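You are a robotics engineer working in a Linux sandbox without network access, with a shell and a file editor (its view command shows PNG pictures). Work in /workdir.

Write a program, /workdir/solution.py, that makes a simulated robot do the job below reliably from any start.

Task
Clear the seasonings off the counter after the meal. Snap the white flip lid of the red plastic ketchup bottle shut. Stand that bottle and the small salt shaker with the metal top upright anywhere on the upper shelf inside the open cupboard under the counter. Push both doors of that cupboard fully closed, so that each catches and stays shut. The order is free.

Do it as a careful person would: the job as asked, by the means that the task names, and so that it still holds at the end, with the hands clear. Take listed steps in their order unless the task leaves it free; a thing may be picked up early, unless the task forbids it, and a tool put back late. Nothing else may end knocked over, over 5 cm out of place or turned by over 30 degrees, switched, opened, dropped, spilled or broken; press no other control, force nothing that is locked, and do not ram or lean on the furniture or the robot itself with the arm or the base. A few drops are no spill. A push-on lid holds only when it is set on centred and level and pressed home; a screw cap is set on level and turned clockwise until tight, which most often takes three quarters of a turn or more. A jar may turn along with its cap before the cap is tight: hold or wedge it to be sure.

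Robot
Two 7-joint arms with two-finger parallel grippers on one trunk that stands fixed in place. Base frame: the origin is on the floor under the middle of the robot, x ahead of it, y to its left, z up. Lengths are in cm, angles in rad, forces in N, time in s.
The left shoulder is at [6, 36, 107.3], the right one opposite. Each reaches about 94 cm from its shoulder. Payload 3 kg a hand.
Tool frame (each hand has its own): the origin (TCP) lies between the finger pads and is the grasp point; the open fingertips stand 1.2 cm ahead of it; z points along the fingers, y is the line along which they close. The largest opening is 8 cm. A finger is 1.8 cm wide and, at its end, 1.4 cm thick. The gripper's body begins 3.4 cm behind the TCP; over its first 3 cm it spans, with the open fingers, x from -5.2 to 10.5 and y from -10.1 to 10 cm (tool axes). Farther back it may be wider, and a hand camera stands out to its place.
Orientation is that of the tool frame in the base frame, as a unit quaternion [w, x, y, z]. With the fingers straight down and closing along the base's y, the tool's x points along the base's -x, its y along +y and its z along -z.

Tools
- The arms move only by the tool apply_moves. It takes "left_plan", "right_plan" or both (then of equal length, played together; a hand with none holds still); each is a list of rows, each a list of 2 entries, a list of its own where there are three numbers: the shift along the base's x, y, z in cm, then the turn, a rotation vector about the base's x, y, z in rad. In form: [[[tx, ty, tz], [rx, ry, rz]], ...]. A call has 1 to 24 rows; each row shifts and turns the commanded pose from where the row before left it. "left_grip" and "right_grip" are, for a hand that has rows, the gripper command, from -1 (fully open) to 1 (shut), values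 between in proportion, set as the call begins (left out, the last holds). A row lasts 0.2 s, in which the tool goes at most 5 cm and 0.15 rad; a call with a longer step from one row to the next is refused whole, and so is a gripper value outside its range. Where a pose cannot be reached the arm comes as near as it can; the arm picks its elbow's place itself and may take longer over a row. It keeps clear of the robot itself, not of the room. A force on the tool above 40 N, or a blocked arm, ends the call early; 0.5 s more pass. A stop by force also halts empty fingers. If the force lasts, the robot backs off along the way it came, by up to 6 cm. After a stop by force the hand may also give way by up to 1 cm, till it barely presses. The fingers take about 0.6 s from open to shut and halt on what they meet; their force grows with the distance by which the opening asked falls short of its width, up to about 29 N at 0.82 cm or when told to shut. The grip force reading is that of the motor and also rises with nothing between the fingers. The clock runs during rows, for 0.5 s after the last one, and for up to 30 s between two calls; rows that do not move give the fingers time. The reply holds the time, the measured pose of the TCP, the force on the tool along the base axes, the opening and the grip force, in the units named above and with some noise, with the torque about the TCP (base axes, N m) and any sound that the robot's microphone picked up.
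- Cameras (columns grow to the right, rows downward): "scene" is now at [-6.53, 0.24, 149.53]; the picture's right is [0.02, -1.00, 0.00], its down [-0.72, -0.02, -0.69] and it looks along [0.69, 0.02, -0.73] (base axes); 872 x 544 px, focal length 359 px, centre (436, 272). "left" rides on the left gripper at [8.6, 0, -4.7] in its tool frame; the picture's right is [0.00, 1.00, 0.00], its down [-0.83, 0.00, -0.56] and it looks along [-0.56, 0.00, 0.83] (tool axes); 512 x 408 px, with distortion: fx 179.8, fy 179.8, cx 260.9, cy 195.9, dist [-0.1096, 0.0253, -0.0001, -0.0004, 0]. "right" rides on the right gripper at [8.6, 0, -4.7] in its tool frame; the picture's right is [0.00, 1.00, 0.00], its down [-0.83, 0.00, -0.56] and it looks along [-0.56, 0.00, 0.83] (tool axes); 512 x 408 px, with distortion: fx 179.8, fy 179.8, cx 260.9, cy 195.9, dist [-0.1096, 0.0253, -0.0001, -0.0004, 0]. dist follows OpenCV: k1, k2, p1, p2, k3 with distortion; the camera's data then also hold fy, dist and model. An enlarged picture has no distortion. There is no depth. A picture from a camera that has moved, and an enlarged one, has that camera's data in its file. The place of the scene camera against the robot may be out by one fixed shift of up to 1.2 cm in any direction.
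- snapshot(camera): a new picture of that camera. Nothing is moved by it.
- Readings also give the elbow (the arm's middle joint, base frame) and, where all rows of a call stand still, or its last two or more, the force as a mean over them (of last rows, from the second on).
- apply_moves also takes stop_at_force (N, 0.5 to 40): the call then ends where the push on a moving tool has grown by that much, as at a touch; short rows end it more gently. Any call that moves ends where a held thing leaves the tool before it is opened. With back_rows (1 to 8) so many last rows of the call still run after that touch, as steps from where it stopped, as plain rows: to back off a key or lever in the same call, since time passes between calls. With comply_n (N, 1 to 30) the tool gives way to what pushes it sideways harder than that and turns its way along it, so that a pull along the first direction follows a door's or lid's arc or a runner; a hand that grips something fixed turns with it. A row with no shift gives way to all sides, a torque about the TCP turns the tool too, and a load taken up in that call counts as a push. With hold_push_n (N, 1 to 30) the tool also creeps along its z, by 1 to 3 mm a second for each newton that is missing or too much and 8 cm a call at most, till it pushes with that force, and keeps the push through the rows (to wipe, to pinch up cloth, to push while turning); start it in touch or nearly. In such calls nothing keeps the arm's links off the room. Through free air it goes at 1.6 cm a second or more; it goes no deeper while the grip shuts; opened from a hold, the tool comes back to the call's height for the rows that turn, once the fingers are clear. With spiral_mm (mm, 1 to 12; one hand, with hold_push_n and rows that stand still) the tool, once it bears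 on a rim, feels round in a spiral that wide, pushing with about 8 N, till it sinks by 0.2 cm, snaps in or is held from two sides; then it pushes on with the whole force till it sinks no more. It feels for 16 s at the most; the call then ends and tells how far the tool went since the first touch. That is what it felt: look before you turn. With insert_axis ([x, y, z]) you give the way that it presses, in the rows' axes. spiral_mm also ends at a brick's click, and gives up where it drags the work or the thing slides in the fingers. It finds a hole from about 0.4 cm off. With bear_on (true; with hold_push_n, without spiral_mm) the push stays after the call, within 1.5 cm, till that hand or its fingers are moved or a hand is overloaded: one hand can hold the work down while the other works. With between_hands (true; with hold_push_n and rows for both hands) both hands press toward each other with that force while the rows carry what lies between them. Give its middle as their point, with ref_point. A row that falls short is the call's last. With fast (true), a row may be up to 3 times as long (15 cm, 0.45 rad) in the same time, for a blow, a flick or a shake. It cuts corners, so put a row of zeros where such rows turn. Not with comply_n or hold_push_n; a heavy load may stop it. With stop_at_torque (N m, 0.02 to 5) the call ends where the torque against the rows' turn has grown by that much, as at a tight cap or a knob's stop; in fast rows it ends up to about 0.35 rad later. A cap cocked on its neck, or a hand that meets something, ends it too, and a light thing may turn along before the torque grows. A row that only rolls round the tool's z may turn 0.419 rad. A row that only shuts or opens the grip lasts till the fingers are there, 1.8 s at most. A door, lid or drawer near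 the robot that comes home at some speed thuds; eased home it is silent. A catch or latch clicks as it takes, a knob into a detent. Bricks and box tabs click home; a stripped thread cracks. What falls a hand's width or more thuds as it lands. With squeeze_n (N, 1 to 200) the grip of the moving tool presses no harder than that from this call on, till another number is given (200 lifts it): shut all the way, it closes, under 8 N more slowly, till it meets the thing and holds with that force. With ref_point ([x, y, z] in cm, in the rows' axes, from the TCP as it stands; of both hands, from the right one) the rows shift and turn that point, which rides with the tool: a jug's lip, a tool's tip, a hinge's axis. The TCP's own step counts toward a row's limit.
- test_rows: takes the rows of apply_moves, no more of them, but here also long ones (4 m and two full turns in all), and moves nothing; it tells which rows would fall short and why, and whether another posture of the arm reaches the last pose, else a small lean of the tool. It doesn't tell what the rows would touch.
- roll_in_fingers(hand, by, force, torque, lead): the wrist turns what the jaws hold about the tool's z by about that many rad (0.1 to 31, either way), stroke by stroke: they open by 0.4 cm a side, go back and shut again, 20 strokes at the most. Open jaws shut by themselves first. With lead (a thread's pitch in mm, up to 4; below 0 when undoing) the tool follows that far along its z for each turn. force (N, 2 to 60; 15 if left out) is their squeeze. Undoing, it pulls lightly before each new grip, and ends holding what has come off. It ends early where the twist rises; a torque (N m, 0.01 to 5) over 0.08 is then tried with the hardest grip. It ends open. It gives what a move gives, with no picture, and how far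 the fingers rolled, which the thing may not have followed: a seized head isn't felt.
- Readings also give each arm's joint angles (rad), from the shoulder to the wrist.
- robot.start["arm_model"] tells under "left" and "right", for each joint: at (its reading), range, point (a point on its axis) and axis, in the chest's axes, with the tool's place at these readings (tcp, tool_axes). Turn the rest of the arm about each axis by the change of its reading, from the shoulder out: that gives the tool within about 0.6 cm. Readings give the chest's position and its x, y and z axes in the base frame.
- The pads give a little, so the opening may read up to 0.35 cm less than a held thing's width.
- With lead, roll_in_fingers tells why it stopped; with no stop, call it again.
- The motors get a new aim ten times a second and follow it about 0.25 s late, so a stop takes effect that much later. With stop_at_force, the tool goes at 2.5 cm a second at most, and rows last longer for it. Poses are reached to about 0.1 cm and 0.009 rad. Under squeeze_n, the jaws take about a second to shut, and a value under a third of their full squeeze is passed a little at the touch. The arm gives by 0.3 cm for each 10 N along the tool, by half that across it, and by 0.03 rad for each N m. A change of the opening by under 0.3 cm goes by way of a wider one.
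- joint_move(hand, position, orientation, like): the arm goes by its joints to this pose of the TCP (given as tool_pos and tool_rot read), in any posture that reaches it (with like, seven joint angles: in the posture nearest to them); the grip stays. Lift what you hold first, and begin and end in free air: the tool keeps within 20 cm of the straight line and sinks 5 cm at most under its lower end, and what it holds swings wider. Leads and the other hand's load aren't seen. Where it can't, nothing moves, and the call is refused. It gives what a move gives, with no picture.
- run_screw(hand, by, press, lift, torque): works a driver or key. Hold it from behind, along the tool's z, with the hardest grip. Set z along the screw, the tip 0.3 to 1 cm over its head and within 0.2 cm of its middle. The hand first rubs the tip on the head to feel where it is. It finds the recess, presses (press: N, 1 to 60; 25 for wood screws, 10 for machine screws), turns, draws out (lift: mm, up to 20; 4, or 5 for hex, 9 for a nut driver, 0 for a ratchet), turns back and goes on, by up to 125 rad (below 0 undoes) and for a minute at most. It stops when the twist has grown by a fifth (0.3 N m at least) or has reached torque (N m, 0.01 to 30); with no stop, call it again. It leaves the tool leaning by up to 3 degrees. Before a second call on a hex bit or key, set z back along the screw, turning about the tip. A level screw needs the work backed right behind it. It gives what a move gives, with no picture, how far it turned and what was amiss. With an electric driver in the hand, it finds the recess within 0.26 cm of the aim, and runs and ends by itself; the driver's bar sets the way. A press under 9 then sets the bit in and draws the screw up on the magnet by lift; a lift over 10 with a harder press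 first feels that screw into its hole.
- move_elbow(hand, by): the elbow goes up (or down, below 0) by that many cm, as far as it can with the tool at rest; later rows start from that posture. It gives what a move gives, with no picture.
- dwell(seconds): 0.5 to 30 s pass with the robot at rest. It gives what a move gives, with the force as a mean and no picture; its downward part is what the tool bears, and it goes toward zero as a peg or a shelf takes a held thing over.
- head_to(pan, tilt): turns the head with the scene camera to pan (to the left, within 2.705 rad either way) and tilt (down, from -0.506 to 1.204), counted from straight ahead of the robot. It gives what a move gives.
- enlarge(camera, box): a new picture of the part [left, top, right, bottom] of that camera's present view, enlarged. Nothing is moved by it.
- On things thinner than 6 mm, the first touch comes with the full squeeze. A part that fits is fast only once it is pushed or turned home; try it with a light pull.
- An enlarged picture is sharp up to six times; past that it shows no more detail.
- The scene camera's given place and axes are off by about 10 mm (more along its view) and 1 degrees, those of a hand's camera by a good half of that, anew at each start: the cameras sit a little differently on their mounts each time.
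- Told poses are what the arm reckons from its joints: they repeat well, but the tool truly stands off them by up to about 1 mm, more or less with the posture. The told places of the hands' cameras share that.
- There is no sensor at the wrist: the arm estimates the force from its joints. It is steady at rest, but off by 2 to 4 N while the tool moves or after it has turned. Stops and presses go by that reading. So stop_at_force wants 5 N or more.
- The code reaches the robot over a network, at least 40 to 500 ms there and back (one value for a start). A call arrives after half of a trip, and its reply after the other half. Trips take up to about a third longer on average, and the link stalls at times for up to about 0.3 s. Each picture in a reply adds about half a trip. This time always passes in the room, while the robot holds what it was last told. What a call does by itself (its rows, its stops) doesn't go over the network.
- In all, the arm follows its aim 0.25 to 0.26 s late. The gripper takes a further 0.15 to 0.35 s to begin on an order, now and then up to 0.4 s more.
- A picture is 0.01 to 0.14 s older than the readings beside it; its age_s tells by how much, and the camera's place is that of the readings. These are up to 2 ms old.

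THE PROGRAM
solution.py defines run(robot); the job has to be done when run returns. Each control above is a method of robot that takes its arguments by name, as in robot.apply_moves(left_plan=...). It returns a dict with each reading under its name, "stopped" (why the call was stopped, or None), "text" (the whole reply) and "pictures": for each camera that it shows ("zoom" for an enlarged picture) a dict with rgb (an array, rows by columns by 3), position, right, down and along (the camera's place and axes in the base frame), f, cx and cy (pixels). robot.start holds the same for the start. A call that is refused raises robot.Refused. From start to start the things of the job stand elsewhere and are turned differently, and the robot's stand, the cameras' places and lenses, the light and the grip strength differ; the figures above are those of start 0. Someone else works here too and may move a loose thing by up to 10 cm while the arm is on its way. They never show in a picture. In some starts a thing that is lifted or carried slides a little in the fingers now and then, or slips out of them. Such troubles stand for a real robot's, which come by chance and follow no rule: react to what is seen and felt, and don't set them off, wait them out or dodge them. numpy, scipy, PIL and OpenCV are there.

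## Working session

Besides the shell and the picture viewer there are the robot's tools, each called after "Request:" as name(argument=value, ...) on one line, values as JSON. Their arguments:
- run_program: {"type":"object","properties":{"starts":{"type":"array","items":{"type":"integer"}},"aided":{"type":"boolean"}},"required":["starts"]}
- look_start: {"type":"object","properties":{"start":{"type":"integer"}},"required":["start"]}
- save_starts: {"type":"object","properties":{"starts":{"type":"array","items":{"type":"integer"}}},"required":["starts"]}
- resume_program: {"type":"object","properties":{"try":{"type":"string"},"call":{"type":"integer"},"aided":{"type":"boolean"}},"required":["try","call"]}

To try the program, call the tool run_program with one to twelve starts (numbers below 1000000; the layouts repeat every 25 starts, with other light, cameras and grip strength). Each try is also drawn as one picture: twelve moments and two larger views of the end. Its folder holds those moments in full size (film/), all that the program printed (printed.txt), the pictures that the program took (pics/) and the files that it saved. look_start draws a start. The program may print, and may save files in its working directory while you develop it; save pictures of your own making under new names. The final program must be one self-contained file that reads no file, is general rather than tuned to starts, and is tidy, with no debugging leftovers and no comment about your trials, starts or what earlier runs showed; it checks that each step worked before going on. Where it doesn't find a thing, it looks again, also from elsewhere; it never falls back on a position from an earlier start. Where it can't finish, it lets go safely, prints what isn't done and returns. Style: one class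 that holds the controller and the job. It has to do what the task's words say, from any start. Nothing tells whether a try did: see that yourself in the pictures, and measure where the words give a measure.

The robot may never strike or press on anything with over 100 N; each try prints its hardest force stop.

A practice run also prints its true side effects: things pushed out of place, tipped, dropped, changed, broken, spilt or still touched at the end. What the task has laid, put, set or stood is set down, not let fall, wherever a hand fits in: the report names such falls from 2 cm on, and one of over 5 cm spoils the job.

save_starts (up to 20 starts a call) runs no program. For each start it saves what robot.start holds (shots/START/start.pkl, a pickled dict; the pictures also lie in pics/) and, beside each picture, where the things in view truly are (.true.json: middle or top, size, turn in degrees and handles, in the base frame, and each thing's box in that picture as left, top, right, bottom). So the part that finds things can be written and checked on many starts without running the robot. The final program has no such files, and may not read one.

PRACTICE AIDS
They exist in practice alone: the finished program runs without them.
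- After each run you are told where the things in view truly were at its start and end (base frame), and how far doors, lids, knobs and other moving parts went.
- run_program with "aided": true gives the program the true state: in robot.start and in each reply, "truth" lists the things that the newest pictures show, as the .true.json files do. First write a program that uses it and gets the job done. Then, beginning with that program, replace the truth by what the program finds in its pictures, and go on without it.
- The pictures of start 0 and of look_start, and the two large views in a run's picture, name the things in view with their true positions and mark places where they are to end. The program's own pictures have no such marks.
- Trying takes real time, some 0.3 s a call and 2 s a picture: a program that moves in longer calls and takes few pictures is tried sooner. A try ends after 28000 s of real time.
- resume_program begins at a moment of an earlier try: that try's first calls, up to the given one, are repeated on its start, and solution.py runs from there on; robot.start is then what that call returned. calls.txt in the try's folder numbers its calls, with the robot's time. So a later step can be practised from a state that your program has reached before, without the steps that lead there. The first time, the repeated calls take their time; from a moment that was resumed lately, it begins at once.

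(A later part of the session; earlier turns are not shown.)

```bash
cd /workdir; cat src/30_vision.py src/34_things.py src/36_clutter.py
```

```text
# ------------------------------------------------------------------ pictures
def make_view(camera, picture, balls, fault):
    """A picture with its camera's data; balls (x, y, z, radius) cover the parts of the robot that may hide things."""
    u, _, vt = np.linalg.svd(np.array([picture["right"], picture["down"], picture["along"]], float).T)
    rgb = np.ascontiguousarray(picture["rgb"][..., :3])
    view = SimpleNamespace(camera=camera, picture=picture, balls=balls, rgb=rgb, size=np.array(rgb.shape[1::-1]),
                           told=(np.array(picture["position"], float), u @ vt), f=picture["f"], made={},
                           centre=np.array([picture["cx"], picture["cy"]]), bend=list(picture.get("dist", (0, 0)))[:2])
    remount(view, fault)
    rows, columns = np.mgrid[2:rgb.shape[0] + 2:4, 2:rgb.shape[1] + 2:4]
    ways = rays(view, np.stack([columns, rows], -1))
    toward = balls[:, :3] - view.pos
    outside = (toward ** 2).sum(1) - balls[:, 3] ** 2
    hidden = np.array([(row @ toward[outside > 4].T > np.sqrt(outside[outside > 4])).any(1) for row in ways])
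    if camera in HANDS:
        hidden |= ways @ view.axes[:, 1] > 0.8 * (ways @ view.axes[:, 2])
    view.clear = cv2.resize(1 - hidden.astype(np.float32), None, fx=4, fy=4)[:rgb.shape[0], :rgb.shape[1]]
    return view


def remount(view, fault):
    """Corrects the place of a view's camera by a shift and a turn in the camera's own axes."""
    pos, axes = view.told
    view.pos, view.axes = pos + axes @ fault[:3], axes @ Rotation.from_rotvec(fault[3:]).as_matrix()


def project(view, points):
    """The pixels of points; those behind the camera land far outside the picture."""
    local = (np.asarray(points, np.float32) - view.pos.astype(np.float32)) @ view.axes.astype(np.float32)
    flat = local[..., :2] / np.maximum(local[..., 2:], 1e-2)
    if any(view.bend):
        r2 = np.minimum((flat ** 2).sum(-1, keepdims=True), 9)
        flat = flat * (1 + r2 * (view.bend[0] + view.bend[1] * r2))
    return (flat * view.f + view.centre).astype(np.float32)


def rays(view, pixels):
    flat = bent = (np.asarray(pixels, float) - view.centre) / view.f
    for _ in range(20 if any(view.bend) else 0):
        r2 = (flat ** 2).sum(-1, keepdims=True)
        flat = (flat + bent / (1 + r2 * (view.bend[0] + view.bend[1] * r2))) / 2
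    return unit(np.concatenate([flat, np.ones(flat.shape[:-1] + (1,))], -1)) @ view.axes.T


def on_level(view, points, level):
    """Where the lines of sight through the points meet a level plane."""
    way = points - view.pos
    return view.pos + way * ((level - view.pos[2]) / np.minimum(way[..., 2:], -1e-3))


def sample(image, pixels):
    """The image's values at any array of pixels; zero outside."""
    flat = np.clip(pixels.reshape(-1, 2), -9, 9999).astype(np.float32)
    padded = np.resize(flat, (len(flat) // 1024 + 1, 1024, 2))
    values = cv2.remap(image, padded, None, cv2.INTER_LINEAR, borderMode=cv2.BORDER_CONSTANT)
    return values.reshape((-1,) + image.shape[2:])[:len(flat)].reshape(pixels.shape[:-1] + image.shape[2:])


def layer(view, make, *options):
    """An image derived from a view; those used last are kept."""
    key = make, options
    view.made[key] = view.made.pop(key) if key in view.made else make(view, *options)
    if len(view.made) > 5:
        del view.made[next(iter(view.made))]
    return view.made[key]


def tones(view, blur):
    """Brightness and two colour axes on a log scale, so that steps in them do not depend on the light."""
    red, green, blue = np.log(cv2.GaussianBlur(view.rgb.astype(np.float32), (0, 0), blur) + 12).transpose(2, 0, 1)
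    return np.dstack([(red + green + blue) / 3, red - green, (red + green) / 2 - blue])


def slopes(view, blur):
    """The structure tensor (xx, xy, yy) of the tones, scaled to the height of a step."""
    image = tones(view, blur) * (math.hypot(blur, 0.8) * 2.5 / 8)
    across, down = (cv2.Sobel(image, cv2.CV_32F, *order) for order in ((1, 0), (0, 1)))
    return np.dstack([(across * across).sum(2), (across * down).sum(2), (down * down).sum(2)])


def edge_nearness(view, width):
    """For twelve directions, how near each pixel is to an edge that runs that way, less what is usual there."""
    xx, xy, yy = cv2.GaussianBlur(slopes(view, 1.0), (0, 0), 1.0).transpose(2, 0, 1)
    strength, normal = np.sqrt(np.hypot(xx - yy, 2 * xy)), np.arctan2(2 * xy, xx - yy) / 2
    across, down = ((1000 * strength * part(normal)).astype(np.int16) for part in (np.cos, np.sin))
    edges = cv2.Canny(across, down, 60, 110, L2gradient=True)
    maps = []
    for direction in np.arange(12) * np.pi / 12:
        along = (edges > 0) & (np.abs(np.cos(normal - direction)) < 0.2)
        near = np.exp(-0.5 * (cv2.distanceTransform(np.uint8(~along), cv2.DIST_L2, 3) / width) ** 2)
        maps.append(np.float16((near - cv2.blur(near, (int(12 * width) | 1,) * 2)) * view.clear))
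    return np.stack(maps)


def near_edges(view, points, tangents):
    """A tolerant measure of how well the picture shows edges through the points along the tangents."""
    maps = layer(view, edge_nearness, view.f * (0.014 if view.camera in HANDS else 0.016))
    pixels = project(view, points)
    way = project(view, points + tangents) - pixels
    direction = np.round(np.arctan2(way[..., 1], way[..., 0]) * 12 / np.pi).astype(int) % 12
    index = np.clip(pixels, 0, view.size - 1).astype(int)
    return np.float32(maps[direction, index[..., 1], index[..., 0]]) * np.all(np.abs(pixels - index) < 1, -1)


def on_edges(view, points, tangents, blur):
    """How clearly (0 to 1) the picture shows edges exactly through the points along the tangents."""
    pixels = project(view, points)
    way = project(view, points + 0.2 * tangents) - pixels
    x, y = np.moveaxis(way / (np.linalg.norm(way, axis=-1, keepdims=True) + 1e-6), -1, 0)
    xx, xy, yy = np.moveaxis(sample(layer(view, slopes, blur), pixels), -1, 0)
    across, along = (np.sqrt(np.maximum(v, 0)) for v in (xx * y * y - 2 * xy * x * y + yy * x * x,
                                                       xx * x * x + 2 * xy * x * y + yy * y * y))
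    step = np.maximum(across - 1.5 * along, 0)
    return step / (step + 0.2) * sample(view.clear, pixels)


def climb(rate, start, spread, rng, rounds=8, count=160):
    """The values near start that rate best, and their rating (cross-entropy search)."""
    best, spread = np.array(start, float), np.array(spread, float)
    for _ in range(rounds):
        trials = best + spread * np.vstack([np.zeros(len(best)), rng.normal(size=(count, len(best)))])
        ratings = rate(trials)
        order = np.argsort(-ratings)
        best, spread = trials[order[0]], 0.4 * spread + 0.5 * trials[order[:count // 10]].std(0)
    return best, ratings[order[0]]


def lattice(frame, xs, ys, level):
    """Points in rows and columns on a level plane, given in a frame."""
    return placed(frame, np.stack([*np.meshgrid(xs, ys, indexing="ij"), np.full((len(xs), len(ys)), level)], -1))


def find_pads(views):
    """The pixels of the open fingers' black pads, which stay dark in all these views of one hand; None if unsure."""
    brightest = cv2.GaussianBlur(np.max([view.rgb.mean(2) for view in views], 0), (0, 0), 0.7)
    found = []
    for pad in PADS:
        u, v = project(views[0], views[0].pos + views[0].axes @ pad).astype(int)
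        area = brightest[v - 45:v + 46, u - 55:u + 56]
        dark = np.uint8(area < 0.6 * np.percentile(area, 3) + 0.4 * np.percentile(area, 40))
        dark = cv2.morphologyEx(dark, cv2.MORPH_OPEN, np.ones((7, 7)))
        count, _, stats, middles = cv2.connectedComponentsWithStats(dark)
        blobs = [n for n in range(1, count) if 600 < stats[n, 4] < 2600 and stats[n, 2:4].max() < 66]
        if len(blobs) != 1:
            return None
        found.append(middles[blobs[0]] + [u - 55, v - 45])
    return np.array(found)


def match_grain(views, kitchen):
    """Pairs of views and their pixels that show the same grain on the counter."""
    half, slack = 20, 28
    spots = np.float32(lattice(kitchen, np.arange(-7, 45, 0.1), np.arange(-40, 40, 0.1), COUNTER))
    grains, shown, pairs = [], [], []
    for view in views:
        pixels = project(view, spots)
        flat = sample(tones(view, 0.5)[..., 0], pixels)
        grains.append(np.clip(cv2.GaussianBlur(flat, (0, 0), 1) - cv2.GaussianBlur(flat, (0, 0), 4), -0.04, 0.04))
        shown.append(cv2.erode(sample(view.clear, pixels), np.ones((2 * half, 2 * half))) > 0.9)
    middles = (range(half + slack, size - half - slack, 40) for size in spots.shape[:2])
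    for (i, j), u, v in itertools.product(itertools.combinations(range(len(views)), 2), *middles):
        if shown[i][u, v] and shown[j][u, v] and np.linalg.norm(views[i].pos - views[j].pos) > 3:
            patch, area = (grains[n][u - r:u + r + 1, v - r:v + r + 1] for n, r in ((i, half), (j, half + slack)))
            match = cv2.matchTemplate(area, patch, cv2.TM_CCOEFF_NORMED)
            _, best, _, (b, a) = cv2.minMaxLoc(match)
            if best > max(0.4, 1.4 * cv2.circle(match, (b, a), 5, 0, -1).max()):
                pairs.append((i, j, *project(views[i], spots[u, v]),
                              *project(views[j], spots[u + a - slack, v + b - slack])))
    pairs = np.reshape(pairs, (-1, 6))
    return pairs[:, :2].astype(int), pairs[:, 2:].reshape(-1, 2, 2)


def calibrate(views, kitchen):
    """How each hand's camera sits off its told place, from the counter's grain and the pads in its views."""
    which, pixels = match_grain(views, kitchen)
    hands = sorted({view.camera for view in views})
    wide = [[view for view in views if view.camera == hand and view.bend[0]] for hand in hands]
    pads = [find_pads(some) for some in wide]
    usual = np.tile([0.5, 0.5, 1, 0.01, 0.01, 0.01], len(hands))

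    def misses(faults, tolerance):
        points, off = np.zeros((len(which), 2, 3)), []
        for n, view in enumerate(views):
            remount(view, faults.reshape(-1, 6)[hands.index(view.camera)])
            points[which == n] = on_level(view, view.pos + rays(view, pixels[which == n]), COUNTER)
        for (view, *_), found in zip(wide, pads):
            if found is not None:
                toward = PADS @ view.told[1].T + view.told[0] - view.pos
                off.append(np.cross(rays(view, found), toward).ravel() / 0.08)
        apart = np.diff(points[..., :2], axis=1).ravel()
        apart *= tolerance / np.hypot(tolerance, apart) / 0.1 * np.sqrt(60 / max(len(which), 60))
        return np.concatenate([apart, *off, faults / usual])

    faults = 0 * usual
    for tolerance in (1.0, 0.2):
        faults = least_squares(misses, faults, x_scale=usual, args=(tolerance,)).x
    return dict(zip(hands, faults.reshape(-1, 6)))


# ------------------------------------------------------------------ seeing the cupboard
def in_frames(frames, points):
    """Points (or rows of them) given in many frames (rows of x, y, yaw), in the base frame."""
    return points @ rot_z(frames[:, 2]).transpose(0, 2, 1) + frames[:, None] * [1, 1, 0]


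def under_counter(view, frames, points):
    """Whether the counter hides the points (one row for each kitchen frame)."""
    inward = heading(frames[:, 2])[:, None]
    depths = [((on_level(view, points, level) - frames[:, None]) * inward).sum(2) for level in (COUNTER, 88.1)]
    return (np.maximum(*depths) > COUNTER_EDGE - 0.3) & (view.pos[2] > COUNTER)


def rate_counter_edge(views, frames, measure, span=90):
    along = np.arange(-span, span + 1, 3.0)
    points = in_frames(frames, np.stack([np.full(len(along), COUNTER_EDGE), along, np.full(len(along), COUNTER)], 1))
    return sum(measure(view, points, heading(frames[:, 2] + np.pi / 2)[:, None]).sum(1) for view in views)


def rate_door(views, frames, side, angles, measure, depths):
    """How well the views show a door's top, free and bottom edges, taken at these depths behind its face."""
    out, up = np.arange(3, DOOR_WIDTH, 3.0), np.arange(DOOR_FOOT + 3, DOOR_TOP, 6.0)
    rim = np.array([(-side * r, DOOR_TOP, 1, 0) for r in out] + [(-side * r, DOOR_FOOT, 1, 0) for r in out[::3]]
                   + [(-side * DOOR_WIDTH, z, 0, 1) for z in up])         # y and z of a point and of its tangent
    doors = np.c_[in_frames(frames, np.array([[0, side * HINGE, 0]]))[:, 0, :2], frames[:, 2] - side * angles]
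    tangents = in_frames(doors * [0, 0, 1], np.c_[np.zeros(len(rim)), rim[:, 2:]])
    total = np.zeros(len(frames))
    for depth in depths:
        points = in_frames(doors, np.c_[np.full(len(rim), depth), rim[:, :2]])
        for view in views:
            shown = ~under_counter(view, frames, points)
            if len(depths) > 1:
                facing = (((view.pos - points[:, 0]) * heading(doors[:, 2])).sum(1) > 0) == (depth > 0)
                end_on = ((view.pos - points[:, -1]) * tangents[:, 0]).sum(1) * side < 0
                shown &= facing[:, None] | (rim[:, 1] == DOOR_TOP) | (end_on[:, None] & (rim[:, 3] == 1))
            total += (measure(view, points, tangents) * shown).sum(1)
    return total


def find_cupboard(views, rng):
    """A rough kitchen frame and the doors' angles from any views of them; None if nothing fits clearly."""
    def rate(rows):
        return (rate_counter_edge(views, rows[:, :3], near_edges)
                + sum(rate_door(views, rows[:, :3], side, rows[:, column], near_edges, [1.0])
                      for column, side in ((3, 1), (4, -1))))

    yaws, distances = np.radians(np.arange(-120, 121, 1.5)), np.arange(25, 125, 1.5)
    yaw, distance = grid(yaws, distances)
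    lines = np.c_[heading(yaw)[:, :2] * distance[:, None], yaw]
    rating = np.array([rate_counter_edge(views, row, near_edges) for row in np.split(lines, len(yaws))])
    peaks = np.flatnonzero(rating == ndimage.maximum_filter(rating, 5))
    found = []
    for line in lines[peaks[np.argsort(-rating.flat[peaks])[:5]]]:
        shifts, angles = np.arange(-80, 81, 2.0), np.radians(np.arange(3, 109, 3))
        frames = line + np.outer(shifts, heading(line[2] + np.pi / 2))
        left, right = (np.stack([rate_door(views, frames, side, angle, near_edges, [1.0]) for angle in angles], 1)
                       for side in (1, -1))
        i = np.argmax(left.max(1) + right.max(1))
        start = [*frames[i], angles[left[i].argmax()], angles[right[i].argmax()]]
        found.append(climb(rate, start, [1, 1, 0.015, 0.03, 0.03], rng, 5))
    best, rating = max(found, key=lambda pair: pair[1])
    rival = max([other for row, other in found if np.linalg.norm(row[:2] - best[:2]) > 8], default=0)
    return best if rating > max(85, 1.15 * rival) else None


def fit_cupboard(views, start, spread, rng):
    """The kitchen frame and the doors' angles near start that fit the views' edges exactly."""
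    for blur, scale in ((2.5, 1.0), (1.0, 0.35)):
        def measure(view, points, tangents, blur=blur):
            return on_edges(view, points, tangents, blur)

        def rate(rows, measure=measure):
            return (rate_counter_edge(views, rows[:, :3], measure)
                    + sum(rate_door(views, rows[:, :3], side, rows[:, column], measure, [0, DOOR_THICK])
                          for column, side in ((3, 1), (4, -1))))

        start, _ = climb(rate, start, np.multiply(spread, scale), rng, 8, 300)
    return start


def find_door(views, kitchen, side):
    """How far a door stands open; None if no open door shows clearly."""
    def rate(angles, measure, depths):
        return rate_door(views, np.tile(kitchen, (len(angles), 1)), side, angles, measure, depths)

    angles = np.radians(np.arange(9, 112.0))
    angles = angles[np.argmax(rate(angles, near_edges, [1.0]))] + np.radians(np.arange(-4, 4, 0.2))
    rating = rate(angles, lambda *edges: on_edges(*edges, 1.0), [0, DOOR_THICK])
    return angles[np.argmax(rating)] if rating.max() > 20 else None


# ------------------------------------------------------------------ seeing the things
def make_shape(profile, rims, step, cores=()):
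    """An upright shape. Rows of its profile and rims hold height, two half widths and roundness (2 for an ellipse);
    a rim's row also tells whether it is a top (1), a bottom (-1) or a band. Its cores (height and three half
    axes) are ellipsoids inside the thing, which hide what lies behind them."""
    profile = np.array(profile, float)
    z = np.arange(profile[0, 0] + step / 2, profile[-1, 0], step)
    below, here, above = (np.stack([np.interp(z + off, profile[:, 0], column) for column in profile.T], 1)
                          for off in (-0.05, 0, 0.05))
    return SimpleNamespace(sides=np.c_[here[:, :3], (above - below)[:, 1:3] / 0.1, here[:, 3]], rims=rims, cores=cores)


def make_cylinder(radius, low, high, rims, cores=()):
    return make_shape([(z, radius, radius, 2) for z in (low, high)],
                      [(z, r, r, 2, end) for z, r, end in rims], min(0.7, (high - low) / 2), cores)


BOTTLE_BODY = make_shape([(0.3, 2.35, 3.85, 1.55), (1, 2.43, 3.95, 1.55), (4.7, 2.43, 3.97, 1.55),
                          (7.3, 2.15, 3.55, 1.55), (10.3, 2.45, 3.97, 1.55), (12.6, 2.45, 3.97, 1.55),
                          (14, 2.22, 3.5, 1.6), (15, 1.98, 2.98, 1.7), (16, 1.9, 2.47, 1.8), (17.4, 1.7, 1.75, 2)],
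                         [(0.2, 2.27, 3.78, 1.55, -1)], 0.9,
                         [(19.2, 2.1, 2.1, 1.3), (11.8, 2.3, 3.75, 4)])
BOTTLE_CAP = make_cylinder(1.95, 18.05, 19.5, [(18.05, 1.95, -1), (19.5, 1.95, 1)], [(14.5, 1.9, 2.9, 3.5)])
BOTTLE_LID = make_cylinder(1.93, -0.1, 0.85, [(-0.1, 1.93, -1), (0.85, 1.93, 1)])
SHAKER_BODY = make_cylinder(1.8, 0.2, 5.2, [(0.1, 1.78, -1), (3.25, 1.6, 0), (5.2, 1.6, 1)], [(7.5, 1.7, 1.7, 1.3)])
SHAKER_CAP = make_cylinder(1.6, 6.8, 8.1, [(6.8, 1.58, -1), (7.95, 1.58, 1), (8.65, 0.85, 1)])
SHAPES = {"bottle": (BOTTLE_BODY, BOTTLE_CAP), "shaker": (SHAKER_BODY, SHAKER_CAP)}


def section(a, b, normal, roundness):
    """The point at which a section with half widths a and b faces that way, and how far out it lies."""
    cos, sin = a * np.cos(normal), b * np.sin(normal)
    reach = (np.abs(cos) ** roundness + np.abs(sin) ** roundness) ** (1 / roundness)
    return (a * np.sign(cos) * (np.abs(cos) / reach) ** (roundness - 1),
            b * np.sign(sin) * (np.abs(sin) / reach) ** (roundness - 1), reach)


def outline(view, shape, origins, axes):
    """Points, tangents and outward directions of a shape's edges in each pose, and which of them face the view."""
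    eye = np.einsum("nji,nj->ni", axes, view.pos - origins)[:, None]
    away, toward = np.hypot(eye[..., 0], eye[..., 1]), bearing(eye)
    z, a, b, slope_a, slope_b, roundness = np.repeat(shape.sides, 2, 0).T
    side = np.tile([1, -1], len(shape.sides))
    normal = toward + side * np.pi / 2
    for _ in range(2):
        slope = slope_a * np.cos(normal) ** 2 + slope_b * np.sin(normal) ** 2
        cos = (section(a, b, normal, roundness)[2] + slope * (eye[..., 2] - z)) / away
        normal = toward + side * np.arccos(np.clip(cos, -1, 1))
    points = np.stack([*section(a, b, normal, roundness)[:2], z + 0 * normal], -1)
    outward = heading(normal) - slope[..., None] * UP
    parts = [(points, unit(np.cross(outward, points - eye)), outward, np.abs(cos) < 0.9)]
    for z, a, b, roundness, end in shape.rims:
        normal = toward + np.linspace(-np.pi, np.pi, int(5 * (a + b)), endpoint=False)
        x, y, reach = section(a, b, normal, roundness)
        shown = (away * np.cos(normal - toward) > reach) | (end * (eye[..., 2] - z) > 0)
        parts.append((np.stack([x, y, z + 0 * x], -1), heading(normal + np.pi / 2), heading(normal) + end * UP, shown))
    points, tangents, outward, shown = (np.concatenate(part, 1) for part in zip(*parts))
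    for height, *size in shape.cores:
        start, sight = (points - height * UP) / size, unit((eye - points) / size)
        ahead = -(start * sight).sum(2)
        shown &= (ahead < 0) | ((start ** 2).sum(2) - ahead ** 2 > 1)
    across = unit(np.cross(tangents, points - eye))
    outward, back = across * np.sign((across * outward).sum(2, keepdims=True)), axes.transpose(0, 2, 1)
    return origins[:, None] + points @ back, tangents @ back, outward @ back, shown


def redness(view, blur):
    return np.clip((tones(view, blur)[..., 1] - 0.5) / 0.3, 0, 1) * view.clear


def contrast(view, blur):
    """How much more the brightness varies about each pixel than in its surroundings."""
    bright = tones(view, 0.5)[..., 0]
    spread = cv2.GaussianBlur(bright ** 2, (0, 0), blur) - cv2.GaussianBlur(bright, (0, 0), blur) ** 2
    spread = np.minimum(np.sqrt(np.abs(spread)) / 0.15, 1)
    return (spread - cv2.blur(spread, (int(20 * blur),) * 2)) * view.clear


def blur_for(view, size, place):
    """The blur in pixels that stands for a size at that place, in coarse steps."""
    return max(0.8, 1.3 ** round(math.log(size * view.f / np.linalg.norm(place - view.pos), 1.3)))


def rate_shape(views, shape, origins, axes, detail):
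    """The evidence in the views for a shape in each pose, and the number of its points that they can show."""
    evidence, count = np.zeros((2, len(origins)))
    for view in views:
        points, tangents, outward, shown = outline(view, shape, origins, axes)
        blur = blur_for(view, detail, np.median(points[:, 0], 0))
        step = max(0.5, 3 * detail)
        fit = on_edges(view, points, tangents, blur) - on_edges(view, points + step * outward, tangents, blur) / 2
        if shape is BOTTLE_BODY:
            red = layer(view, redness, blur)
            inner, outer = (sample(red, project(view, points + off * outward)) for off in (-step, step))
            fit = (fit + inner - outer) / 2
        weight = shown * sample(view.clear, project(view, points))
        evidence += (fit * shown - 0.1 * weight).sum(1)
        count += weight.sum(1)
    return evidence, count


def rate_thing(name, views, rows, level, lying, detail):
    poses = thing_poses(name, rows, level, lying)
    return sum(np.array(rate_shape(views, shape, *poses, detail)) for shape in SHAPES[name])


def fit_thing(thing, views, rng, pull=0.0):
    """The thing in the pose near its own that fits the views best, with the evidence for it; pull holds it back."""
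    def rate(rows, detail):
        return rate_thing(thing.name, views, rows, thing.level, thing.lying, detail)

    row, turning = thing.row, 0.3 if thing.lying else 0.8 * (thing.name == "bottle")
    for detail, spread in ((0.1, 0.25),) if pull else ((0.25, 0.4), (0.1, 0.15)):
        row, _ = climb(lambda rows, detail=detail: rate(rows, detail)[0] - pull * (rows - thing.row) ** 2 @ [1, 1, 10],
                       row, spread * np.array([1, 1, turning]), rng, 4, 60)
    fitted = make_thing(thing.name, row, thing.level, thing.lying)
    (fitted.evidence,), (count,) = rate(row[None], 0.1)
    fitted.fit = fitted.evidence / max(count, 30)
    return fitted


def find_thing(name, views, places, lying, rng):
    """The thing, standing or lying at one of the places, in the pose that fits the views best."""
    red, level = name == "bottle", places[0, 2]
    yaws = np.arange(0, 2 * np.pi, 0.2) if lying else np.arange(4 if red else 1) * np.pi / 4
    heights = np.array([1.5, 6, 12, 14, 16] if red else [1, 5, 7.5, 8.5])
    images = [layer(view, redness if red else contrast, blur_for(view, 0.6, places.mean(0))) for view in views]

    def salience(rows):
        feet, axes = thing_poses(name, rows, level, lying)
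        marks = feet[:, None] + axes[:, None, :, 2] * heights[:, None]
        return sum(sample(image, project(view, marks)).sum(1) for image, view in zip(images, views))

    rows = np.c_[np.tile(places[:, :2], (len(yaws), 1)), np.repeat(yaws, len(places))]
    rows = rows[np.argsort(-np.concatenate([salience(part) for part in np.split(rows, len(yaws))]))[:2500]]
    rating = np.concatenate([rate_thing(name, views, part, level, lying, 0.3)[0] for part in np.array_split(rows, 5)])
    found = []
    for _ in range(4):
        row = rows[np.argmax(rating)]
        rating[np.linalg.norm(rows - row, axis=1) < 2] = -np.inf
        found.append(fit_thing(make_thing(name, row, level, lying), views, rng))
    return max(found, key=lambda thing: thing.evidence)


def find_lid(bottle, views):
    """The standing bottle with its yaw toward the lid's hinge, and with whether the lid stands open."""
    yaws, angles = grid(bottle.yaw + np.array([0, np.pi]), np.radians([0, 30, 50, 70, 85, 100]))
    lid = rot_z(yaws) @ rot_y(angles)
    middles = bottle.foot + rot_z(yaws) @ [2, 0, LID_PIVOT] - 2 * lid[:, :, 0]
    best = np.argmax(rate_shape(views, BOTTLE_LID, middles, lid, 0.15)[0])
    return make_thing("bottle", [*bottle.row[:2], yaws[best]], bottle.level, lid_open=bool(angles[best]))


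def find_lean(thing, views, azimuth, rng):
    """The foot of a thing that rests on its level, held from an azimuth, and how far it leans that way."""
    kind = THINGS[thing.name]

    def poses(rows):
        axes = rot_z(azimuth) @ rot_y(rows[:, 0]) @ rot_z(thing.yaw - azimuth + rows[:, 3])
        feet = thing.foot + np.c_[rows[:, 1:3], 0 * rows[:, 0]] @ rot_z(azimuth).T - kind.grip_at * axes[:, :, 2]
        feet[:, 2] = thing.level + 0.8 * kind.radius * np.abs(np.sin(rows[:, 0]))
        return feet, axes

    def rate(rows, detail):
        return sum(np.array(rate_shape(views, shape, *poses(rows), detail)) for shape in SHAPES[thing.name])

    def merit(rows, detail):
        return rate(rows, detail)[0] - 8 * (rows[:, 1:3] ** 2).sum(1)

    lean, ahead = grid(np.arange(-0.7, 0.71, 0.035), np.linspace(-1.2, 1.2, 9))
    rows = np.stack([lean, ahead, 0 * lean, 0 * lean], 1)
    row = rows[np.argmax(merit(rows, 0.25))]
    for detail, spread in ((0.25, 1.0), (0.1, 0.4)):
        row, _ = climb(partial(merit, detail=detail), row, spread * np.array([0.03, 0.3, 0.3, 0.15]), rng, 4, 60)
    (evidence,), (count,) = rate(row[None], 0.1)
    if evidence < kind.least_fit * max(count, 30):
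        raise RuntimeError(f"the {thing.name} is not seen in the fingers")
    return poses(row[None])[0][0], row[0]


def likeness(before, after, thing):
    """How alike (1 at most) a held thing's edges are in two pictures of the hand's camera."""
    region = np.zeros(after.clear.shape, np.uint8)
    for shape in SHAPES[thing.name]:
        points, _, _, shown = outline(after, shape, thing.foot[None], thing.axes[None])
        for pixel in np.clip(project(after, points[shown]), -999, 999).astype(int):
            cv2.circle(region, pixel, 12, 1, -1)
    region = (region > 0) & (after.clear > 0.5)
    fields = []
    for view in (before, after):
        xx, xy, yy = layer(view, slopes, 1.0)[region].T
        fields.append((np.stack([xx - yy, 2 * xy]) / (np.hypot(xx - yy, 2 * xy) + 0.08 ** 2)).ravel())
    return np.corrcoef(fields)[0, 1] if region.sum() > 500 else 0.0


# ------------------------------------------------------------------ seeing what else is in the way
def in_sight(eyes, points, screens):
    """Whether the lines from the points to the eyes pass the screens (blocks) by."""
    lines = points[..., None, :] + (eyes - points)[..., None, :] * np.linspace(0, 1, 20)[:, None] ** 1.5
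    passing = distance_to(screens, lines.reshape(-1, 20, 3).astype(np.float32), np.zeros(20))
    return passing.reshape(lines.shape[:-2]) > 0.7


def bare_surface(view, spots, screens):
    """Which spots (in rows from a front edge inward) a view shows, and which of them it shows bare."""
    pixels = project(view, spots)
    shown = ndimage.minimum_filter((sample(view.clear, pixels) > 0.9) & in_sight(view.pos, spots, screens), 5)
    flat = cv2.medianBlur(sample(tones(view, 0.8), pixels), 5)
    inward, across = (ndimage.gaussian_filter(flat, (1.3, 1.3, 0), order) for order in ((1, 0, 0), (0, 1, 0)))
    middle = shown & (np.linalg.norm(spots - spots.mean(1, keepdims=True), axis=2) < 32)
    for values in (flat, inward):
        values -= np.ma.median(np.ma.masked_where(np.dstack([~middle] * 3), values), 1).filled(0)[:, None]
    shown &= middle.sum(1, keepdims=True) > 30
    even = ((inward ** 2 + across ** 2).sum(2) < 0.035 ** 2) & (((flat / [0.45, 0.15, 0.2]) ** 2).sum(2) < 1)
    reached = ndimage.grey_opening(even | ~shown, 7)
    for row in range(1, len(reached)):
        reached[row] &= ndimage.maximum_filter1d(reached[row - 1], 3)
    return shown, shown & reached


def find_clutter(views, kitchen, level, screens, things):
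    """A function for the distance from all places on the counter or the shelf that the views do not show bare."""
    edge, width, height, overhang = SURFACES[level]
    spots = lattice(kitchen, np.arange(edge + 1.5, 52, 0.5), np.arange(-width, width, 0.5), level)
    screens = screens + [b for thing in things for b in thing_blocks(thing)]
    shown, bare = np.sum([bare_surface(view, spots, screens) for view in views], 0)
    taken = bare <= 0.4 * shown
    for thing in things:
        taken &= np.linalg.norm(spots - thing.foot, axis=2) > THINGS[thing.name].radius + np.where(shown > 1, 3.5, 9)
    apart = np.float32(ndimage.distance_transform_edt(~np.pad(ndimage.grey_opening(taken, 4), 40)) / 2 - overhang)
    corner, axes = np.float32(spots[0, 0]), np.float32(rot_z(kitchen[2]))

    def distances(points):
        x, y, z = np.moveaxis((points - corner) @ axes, -1, 0)
        cell = np.ravel_multi_index([(2 * v + 40.5).astype(int) for v in (x, y)], apart.shape, mode="clip")
        return np.hypot(np.maximum(apart.flat[cell], 0), np.maximum(np.abs(z - height / 2) - height / 2, 0))

    return distances
```

```bash
cd /workdir; cat src/40_job.py src/42_look.py
```

```text
# ------------------------------------------------------------------ the job
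class Job:
    """The controller and the job. A step that goes wrong raises RuntimeError and is tried anew."""

    def __init__(self, robot):
        self.robot, self.now = robot, robot.start
        self.rng = np.random.default_rng(0)
        self.mount = {}                 # hand: how its camera sits off the told place
        self.kitchen = None             # the kitchen's frame
        self.door = {}                  # door: how far it is open
        self.clutter = {}               # level: a block for whatever else is on it
        self.where = {}                 # name: a thing whose pose is known
        self.lost = {}                  # name: a thing that has to be looked for, as it was last known
        self.load = dict.fromkeys(HANDS)
        self.doubted = set()            # doors that may not be where they were left
        self.parked = set()
        self.surveyed = self.clicked = self.snapped = False

    # ---------------------------------------------------------- readings and plain moves
    def joints(self, hand):
        return np.array(self.now[hand + "_joint angles"])

    def pose(self, hand):
        axes = Rotation.from_quat(np.roll(self.now[hand + "_tool_rot"], -1)).as_matrix()
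        return np.array(self.now[hand + "_tool_pos"]), axes

    def gap(self, hand):
        return self.now[hand + "_finger_gap"]

    def command(self, control, **arguments):
        self.now = getattr(self.robot, control)(**arguments)
        self.clicked |= "click" in str(self.now.get("heard"))
        return self.now["stopped"]

    def grip(self, hand, opening):
        if abs(self.gap(hand) - opening) > 0.2:
            self.command("apply_moves", **{hand + "_plan": [[[0, 0, 0], [0, 0, 0]]], hand + "_grip": 1 - opening / 4})

    def let_go(self, hand):
        """Opens the fingers a little, so that what they held can settle between them, and then fully."""
        self.grip(hand, min(self.gap(hand) + 0.9, OPEN))
        self.grip(hand, OPEN)

    def lead(self, hand, poses, pace=1.5, **options):
        """Leads the tool straight from pose to pose, by pace cm a row. Tells whether something stopped it."""
        rows, (pos, axes) = [], self.pose(hand)
        for next_pos, next_axes in poses:
            shift, twist = next_pos - pos, Rotation.from_matrix(next_axes @ axes.T).as_rotvec()
            count = int(max(np.linalg.norm(shift) / pace, np.linalg.norm(twist) / 0.06)) + 1
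            rows += [[(shift / count).tolist(), (twist / count).tolist()]] * count
            pos, axes = next_pos, next_axes
        self.parked.discard(hand)
        for first in range(0, len(rows), 24):
            if self.command("apply_moves", **{hand + "_plan": rows[first:first + 24]}, **options):
                return True
        return False

    def slide(self, hand, poses, pace=1.5):
        """Leads the tool through free air, and checks that it arrives."""
        if self.lead(hand, poses, pace) or np.linalg.norm(self.pose(hand)[0] - poses[-1][0]) > 0.8:
            raise RuntimeError(f"the {hand} hand did not arrive ({self.now['stopped']})")

    def swing_arm(self, hand, q, splits=2):
        """Moves an arm by its joints to a posture, in halves if the whole move is refused."""
        pos, axes = tool_poses(hand, q)
        try:
            stopped = self.command("joint_move", hand=hand, position=pos[0].tolist(), like=q.tolist(),
                                   orientation=np.roll(Rotation.from_matrix(axes[0]).as_quat(), 1).tolist())
        except self.robot.Refused as refusal:
            if not splits:
                raise RuntimeError(f"the {hand} arm refused a move ({refusal})") from None
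            self.swing_arm(hand, (self.joints(hand) + q) / 2, splits - 1)
            self.swing_arm(hand, q, splits - 1)
        else:
            if stopped:
                raise RuntimeError(f"the {hand} arm was stopped ({stopped})")

    def follow(self, hand, route):
        self.parked.discard(hand)
        for a, b in zip(route, route[1:]):
            for q in np.linspace(a, b, int(np.abs(b - a).max() / (0.6 if self.load[hand] else 1.0)) + 2)[1:]:
                self.swing_arm(hand, q)
                if self.load[hand]:
                    self.check_hold(hand)

    # ---------------------------------------------------------- planning
    def blocks(self, hand=None, without=(), door=None):
        """All that an arm has to keep clear of; with no hand named, the other arm is left out."""
        blocks = OWN_BLOCKS + [block(self.kitchen, *spans) for spans in FURNITURE] + list(self.clutter.values())
        for name, angle in {**self.door, **(door or {})}.items():
            if name not in without:
                blocks += door_blocks(self.kitchen, DOORS[name], angle)
        for name, thing in self.where.items():
            if name not in without:
                blocks += thing_blocks(thing)
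        for name, thing in self.lost.items():
            if name not in without:
                blocks.append(block(self.kitchen, *ROOM_OVER[thing.level]))
        if hand:
            blocks += self.arm_blocks(OTHER[hand], np.vstack([OPEN_HAND, self.hand_balls(OTHER[hand])]), 3)
        return blocks

    def arm_blocks(self, hand, tool_balls, pad):
        centres, radii = arm_balls(hand, self.joints(hand), tool_balls)
        return [[*centre, 0, 0, 0, 0, radius + pad] for centre, radius in zip(centres[0], radii)]

    def hand_balls(self, hand):
        if self.load[hand]:
            return self.load[hand].balls
        return np.vstack([HAND_BALLS, finger_balls(self.gap(hand))])

    def go_to_any(self, hand, goals, merits):
        """Takes the arm to the best of the goal postures that a route leads to, and tells which that is."""
        start, load = self.joints(hand), self.load[hand]
        blocks, balls = self.blocks(hand), self.hand_balls(hand)
        worth = np.where(clearance(hand, goals, blocks, balls) > 0, merits, -np.inf)
        worth -= 0.25 * np.linalg.norm(goals - start, axis=1)
        for _ in range(min(6, np.isfinite(worth).sum())):
            best = int(np.argmax(worth))
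            route = find_route(hand, start, goals[best], blocks, balls, self.rng, load and load.up)
            if route:
                self.follow(hand, route)
                return best
            worth = worth - 1.5 * (np.linalg.norm(goals - goals[best], axis=1) < 0.8)
            worth[best] = -np.inf
        raise RuntimeError(f"no route for the {hand} arm")

    def park(self, hand):
        """Folds an empty arm up, away from the work."""
        if hand in self.parked or self.load[hand]:
            return
        q1, q2, q4 = grid(np.linspace(-1.6, 1.6, 17), [-0.7, -0.4], [1.6, 2.0])
        q = np.stack([q1, q2, 0 * q1, q4, 0 * q1, np.full(len(q1), 1.5), np.zeros(len(q1))], 1)
        tool = tool_poses(hand, q)[0]
        away = np.linalg.norm(tool - placed(self.kitchen, [-10, 0, 110]), axis=1)
        apart = np.linalg.norm(tool - SHOULDER[OTHER[hand]], axis=1)
        room = np.minimum(clearance(hand, q, self.blocks(hand), OPEN_HAND), 6)
        self.go_to_any(hand, q, room + np.minimum(away, 75) / 8 + np.minimum(apart, 80) / 8)
        self.parked.add(hand)

    def ways_from_here(self, hand, pos, axes, balls, least, bonus=0.0):
        """The free ones, best first, of the candidate rows of poses that lead on from where the tool is."""
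        plan = SimpleNamespace(pos=pos, axes=axes, scenes=[(self.blocks(hand), balls)] * pos.shape[1], key=0,
                               bonus=np.zeros(len(pos)) + bonus)
        return strokes(hand, plan, least, start=self.joints(hand))

    def best_ways(self, make_plan, low, high, hands=HANDS):
        """The better hand for a stroke, and its ways to make it; None if neither hand can."""
        found = {hand: search(hand, make_plan, low, high, self.rng) for hand in hands}
        merit = {hand: ways.merit[0] - 0.4 * (hand in self.parked) for hand, ways in found.items() if len(ways.q)}
        hand = max(merit, key=merit.get, default=None)
        return hand, found.get(hand)

    def begin(self, hand, ways, opening):
        """Takes a hand to the start of one of its strokes, and gives that stroke."""
        self.park(OTHER[hand])
        self.grip(hand, opening)
        return picked(ways, self.go_to_any(hand, ways.q[:, 0], ways.merit))

    # ---------------------------------------------------------- looking
    def view_of(self, camera, picture):
        balls = []
        for hand in HANDS:
            centres, radii = arm_balls(hand, self.joints(hand), np.vstack([HAND_BALLS, finger_outline(self.gap(hand))]))
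            balls.append(np.c_[centres[0], radii + (camera != hand)])
        return make_view(camera, picture, np.vstack(balls), self.mount.get(camera, np.zeros(6)))

    def take(self, camera):
        return self.view_of(camera, self.robot.snapshot(camera=camera)["pictures"][camera])

    def zoom(self, view, points):
        """An enlarged picture of the part of the present view that holds the points."""
        pixels = project(view, points)
        low, high = pixels.min(0), pixels.max(0)
        half = np.clip(((high - low) / view.size).max(), 1 / 6, 0.8) * view.size / 2
        middle = np.clip((low + high) / 2, half, view.size - half)
        reply = self.robot.enlarge(camera=view.camera, box=[int(v) for v in (*(middle - half), *(middle + half))])
        return self.view_of(view.camera, reply["pictures"]["zoom"])

    def screens(self):
        """The parts of the robot's body and of the kitchen that may hide things."""
        return (OWN_BLOCKS + [block(self.kitchen, *FURNITURE[n]) for n in (0, 1, 3, 4)]
                + [door_blocks(self.kitchen, DOORS[name], angle)[0] for name, angle in self.door.items()])

    def look_at(self, sights, elevations, distance, earlier=(), hands=HANDS):
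        """A picture of the sights (points), from another side than the earlier views if that can be done."""
        target, scene = sights.mean(0), (self.blocks(), OPEN_HAND)
        screens = self.screens() + [b for thing in self.where.values() for b in thing_blocks(thing)]
        for hand in filter(self.load.get, HANDS):
            hands, scene = [OTHER[hand]], (self.blocks(OTHER[hand]), OPEN_HAND)
            screens += self.arm_blocks(hand, HAND_BALLS, 0)

        def make_plan(azimuth, elevation, away, roll, nod):
            sight = tool_axes(self.kitchen[2] + azimuth, elevation, roll)
            eyes, camera = target - away[:, None] * sight[:, :, 2], sight @ turn(-nod, 1, 2)
            x, y, z = np.moveaxis((sights - eyes[:, None]) @ camera, 2, 0)
            shown = in_sight(eyes[:, None], sights, screens) & (np.abs(x) < 1.3 * z) & (-z < y) & (y < 0.4 * z)
            bonus = 8 * shown.mean(1) - 3 * np.abs(away / distance - 1)
            if earlier:
                alike = sight[:, :, 2] @ unit(target - np.array([view.pos for view in earlier])).T
                bonus += 5 * np.minimum(np.arccos(np.minimum(alike.max(1), 1)) - 0.8, 0)
            for view in earlier if len(hands) == 1 else ():
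                bonus -= np.maximum(camera[:, :, 0] @ view.axes[:, 0] - 0.3, 0) * (view.camera in hands)
            axes = camera @ CAMERA_AXES.T
            return SimpleNamespace(pos=(eyes - axes @ CAMERA_AT)[:, None], axes=axes[:, None], scenes=[scene], key=0,
                                   bonus=np.maximum(bonus - 8, 0.5 - FAR))

        hand, ways = self.best_ways(make_plan, [-2, elevations[0], 0.7 * distance, -np.pi, 0.05],
                                    [2, elevations[1], 1.7 * distance, np.pi, 0.35], hands)
        if not hand:
            raise RuntimeError("no hand can bring its camera into place")
        self.begin(hand, ways, OPEN)
        return self.take(hand)

    def look_round(self):
        """Finds the cupboard roughly, turning the head and the wrists if the first pictures do not show it."""
        views = [self.view_of(camera, picture) for camera, picture in self.robot.start["pictures"].items()]
        for pan in (0.7, -0.7, 0.0, None):
            found = find_cupboard(views, self.rng)
            if found is not None:
                self.kitchen, self.door = found[:3], dict(zip(DOORS, found[3:]))
                return
            if pan is not None:
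                with suppress(self.robot.Refused):
                    self.command("head_to", pan=pan, tilt=0.8)
                for hand in HANDS:
                    self.lead(hand, [(self.pose(hand)[0], tool_axes(pan, 1.35, 0))])
                views += [self.take(camera) for camera in ("scene", *HANDS)]
        raise RuntimeError("the cupboard is not in sight")

    def survey(self):
        """Measures the cameras' mounts and the cupboard, and finds the things and what else is in the way."""
        if self.kitchen is None:
            self.look_round()
        self.where, self.lost = {}, {}
        self.clutter = {COUNTER: block(self.kitchen, *ROOM_OVER[COUNTER]), SHELF: block(self.kitchen, *DOOR_ROOM)}
        sights, views = lattice(self.kitchen, [2, 26], [-30, 0, 30], COUNTER + 2).reshape(-1, 3), []
        for hand in sorted(HANDS, key=lambda hand: -np.linalg.norm(SHOULDER[hand] - sights.mean(0))):
            for _ in range(3):
                views.append(self.look_at(sights, (0.6, 1.45), 50, views, [hand]))
        self.mount = calibrate(views, self.kitchen)
        views = [make_view(view.camera, view.picture, view.balls, self.mount[view.camera]) for view in views]
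        found = fit_cupboard(views, [*self.kitchen, *self.door.values()], [1.5, 1.5, 0.02, 0.05, 0.05], self.rng)
        self.kitchen, self.door = found[:3], dict(zip(DOORS, found[3:]))
        self.clutter = {level: block(self.kitchen, *ROOM_OVER[level]) for level in SURFACES}
        for name in THINGS:
            self.seek(make_thing(name, [*sights.mean(0)[:2], 0], COUNTER), views)
        self.clutter[COUNTER] = find_clutter(views, self.kitchen, COUNTER, [], self.where.values())
        sights, views = lattice(self.kitchen, [7, 17], np.arange(-35, 16, 10), SHELF + 1).reshape(-1, 3), []
        for _ in range(3):
            views.append(self.look_at(sights, (0.5, 0.95), 42, views))
        self.clutter[SHELF] = find_clutter(views, self.kitchen, SHELF, self.screens(), [])
        self.surveyed = True

    def seek(self, last, views=()):
        """Looks for a thing on its level, each time from a new side, till a fresh picture bears its pose out."""
        name, level, kind, views = last.name, last.level, THINGS[last.name], list(views)
        edge, width = SURFACES[level][:2]
        places = lattice(self.kitchen, np.arange(edge, 50, 0.7), np.arange(-width, width, 0.7), level).reshape(-1, 3)
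        if self.surveyed:
            places = places[self.free_space(places, name) > 0]
        found = None
        for looks in range(8):
            if len(views) > 1:
                found = max((find_thing(name, views, places, lying, self.rng) for lying in (False, True)),
                            key=lambda thing: thing.evidence)
            likely = found if found and found.fit > kind.least_fit / 2 else last
            sights = likely.foot + np.outer([0.15, 0.5, 1], likely.axes[:, 2] * kind.height)
            views.append(self.look_at(sights, (0.8, 1.3) if likely.lying and level == COUNTER else (0.45, 1.0),
                                      28 + kind.height / 2, views[len(views) - 2 * looks:]))
            margin = 4.5 if likely is found else 16
            views.append(self.zoom(views[-1], (sights[:, None] + margin * CORNERS).reshape(-1, 3)))
            if likely is found and fit_thing(found, views[-1:], self.rng, pull=8).fit > 1.5 * kind.least_fit:
                found = fit_thing(found, views, self.rng)
                if name == "bottle" and not found.lying:
                    found = find_lid(found, views)
                    self.snapped &= not found.lid_open
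                found.vouched = np.linalg.norm(found.foot - last.foot) < 0.6
                self.where[name] = found
                return
        raise RuntimeError(f"the {name} is not in sight")

    def find_again(self, name):
        for hand in HANDS:
            self.retreat(hand)
        self.seek(self.lost[name])
        del self.lost[name]

    @contextmanager
    def handling(self, name):
        """If something goes wrong in here, the thing is no longer known to be where it was."""
        try:
            yield
        except RuntimeError:
            self.lost[name] = self.where.pop(name)
            raise

    def confirm(self, hand, name):
        """Checks from where the hand is that a thing is as it should be."""
        thing, views = self.where[name], [self.take(hand)]
        here = rival = fit_thing(thing, views, self.rng, pull=8)
        if name == "bottle":
            near = np.arange(-10, 10, 0.7)
            places = lattice(thing.row, near, near, thing.level).reshape(-1, 3)
            rival = find_thing(name, views, places, thing.lying, self.rng)
        moved = np.linalg.norm(rival.foot - thing.foot) > 1.5 and here.evidence < 0.7 * rival.evidence - 6
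        with self.handling(name):
            if moved or here.fit < THINGS[name].least_fit and not thing.vouched:
                raise RuntimeError(f"the {name} is not seen where it should be")

    def check_door(self, name):
        """Looks how far a door stands open; what the hand felt holds unless an open door is clearly seen."""
        side, views = DOORS[name], []
        frame = door_frame(self.kitchen, side, max(self.door[name], 0.3))
        sights = placed(frame, [[0, -side * radius, DOOR_TOP + 2] for radius in (22, 34, 46)])
        for _ in range(2):
            views.append(self.look_at(sights, (0.7, 1.3), 40, views))
        self.door[name] = find_door(views, self.kitchen, side) or self.door[name]
        self.doubted.remove(name)
```

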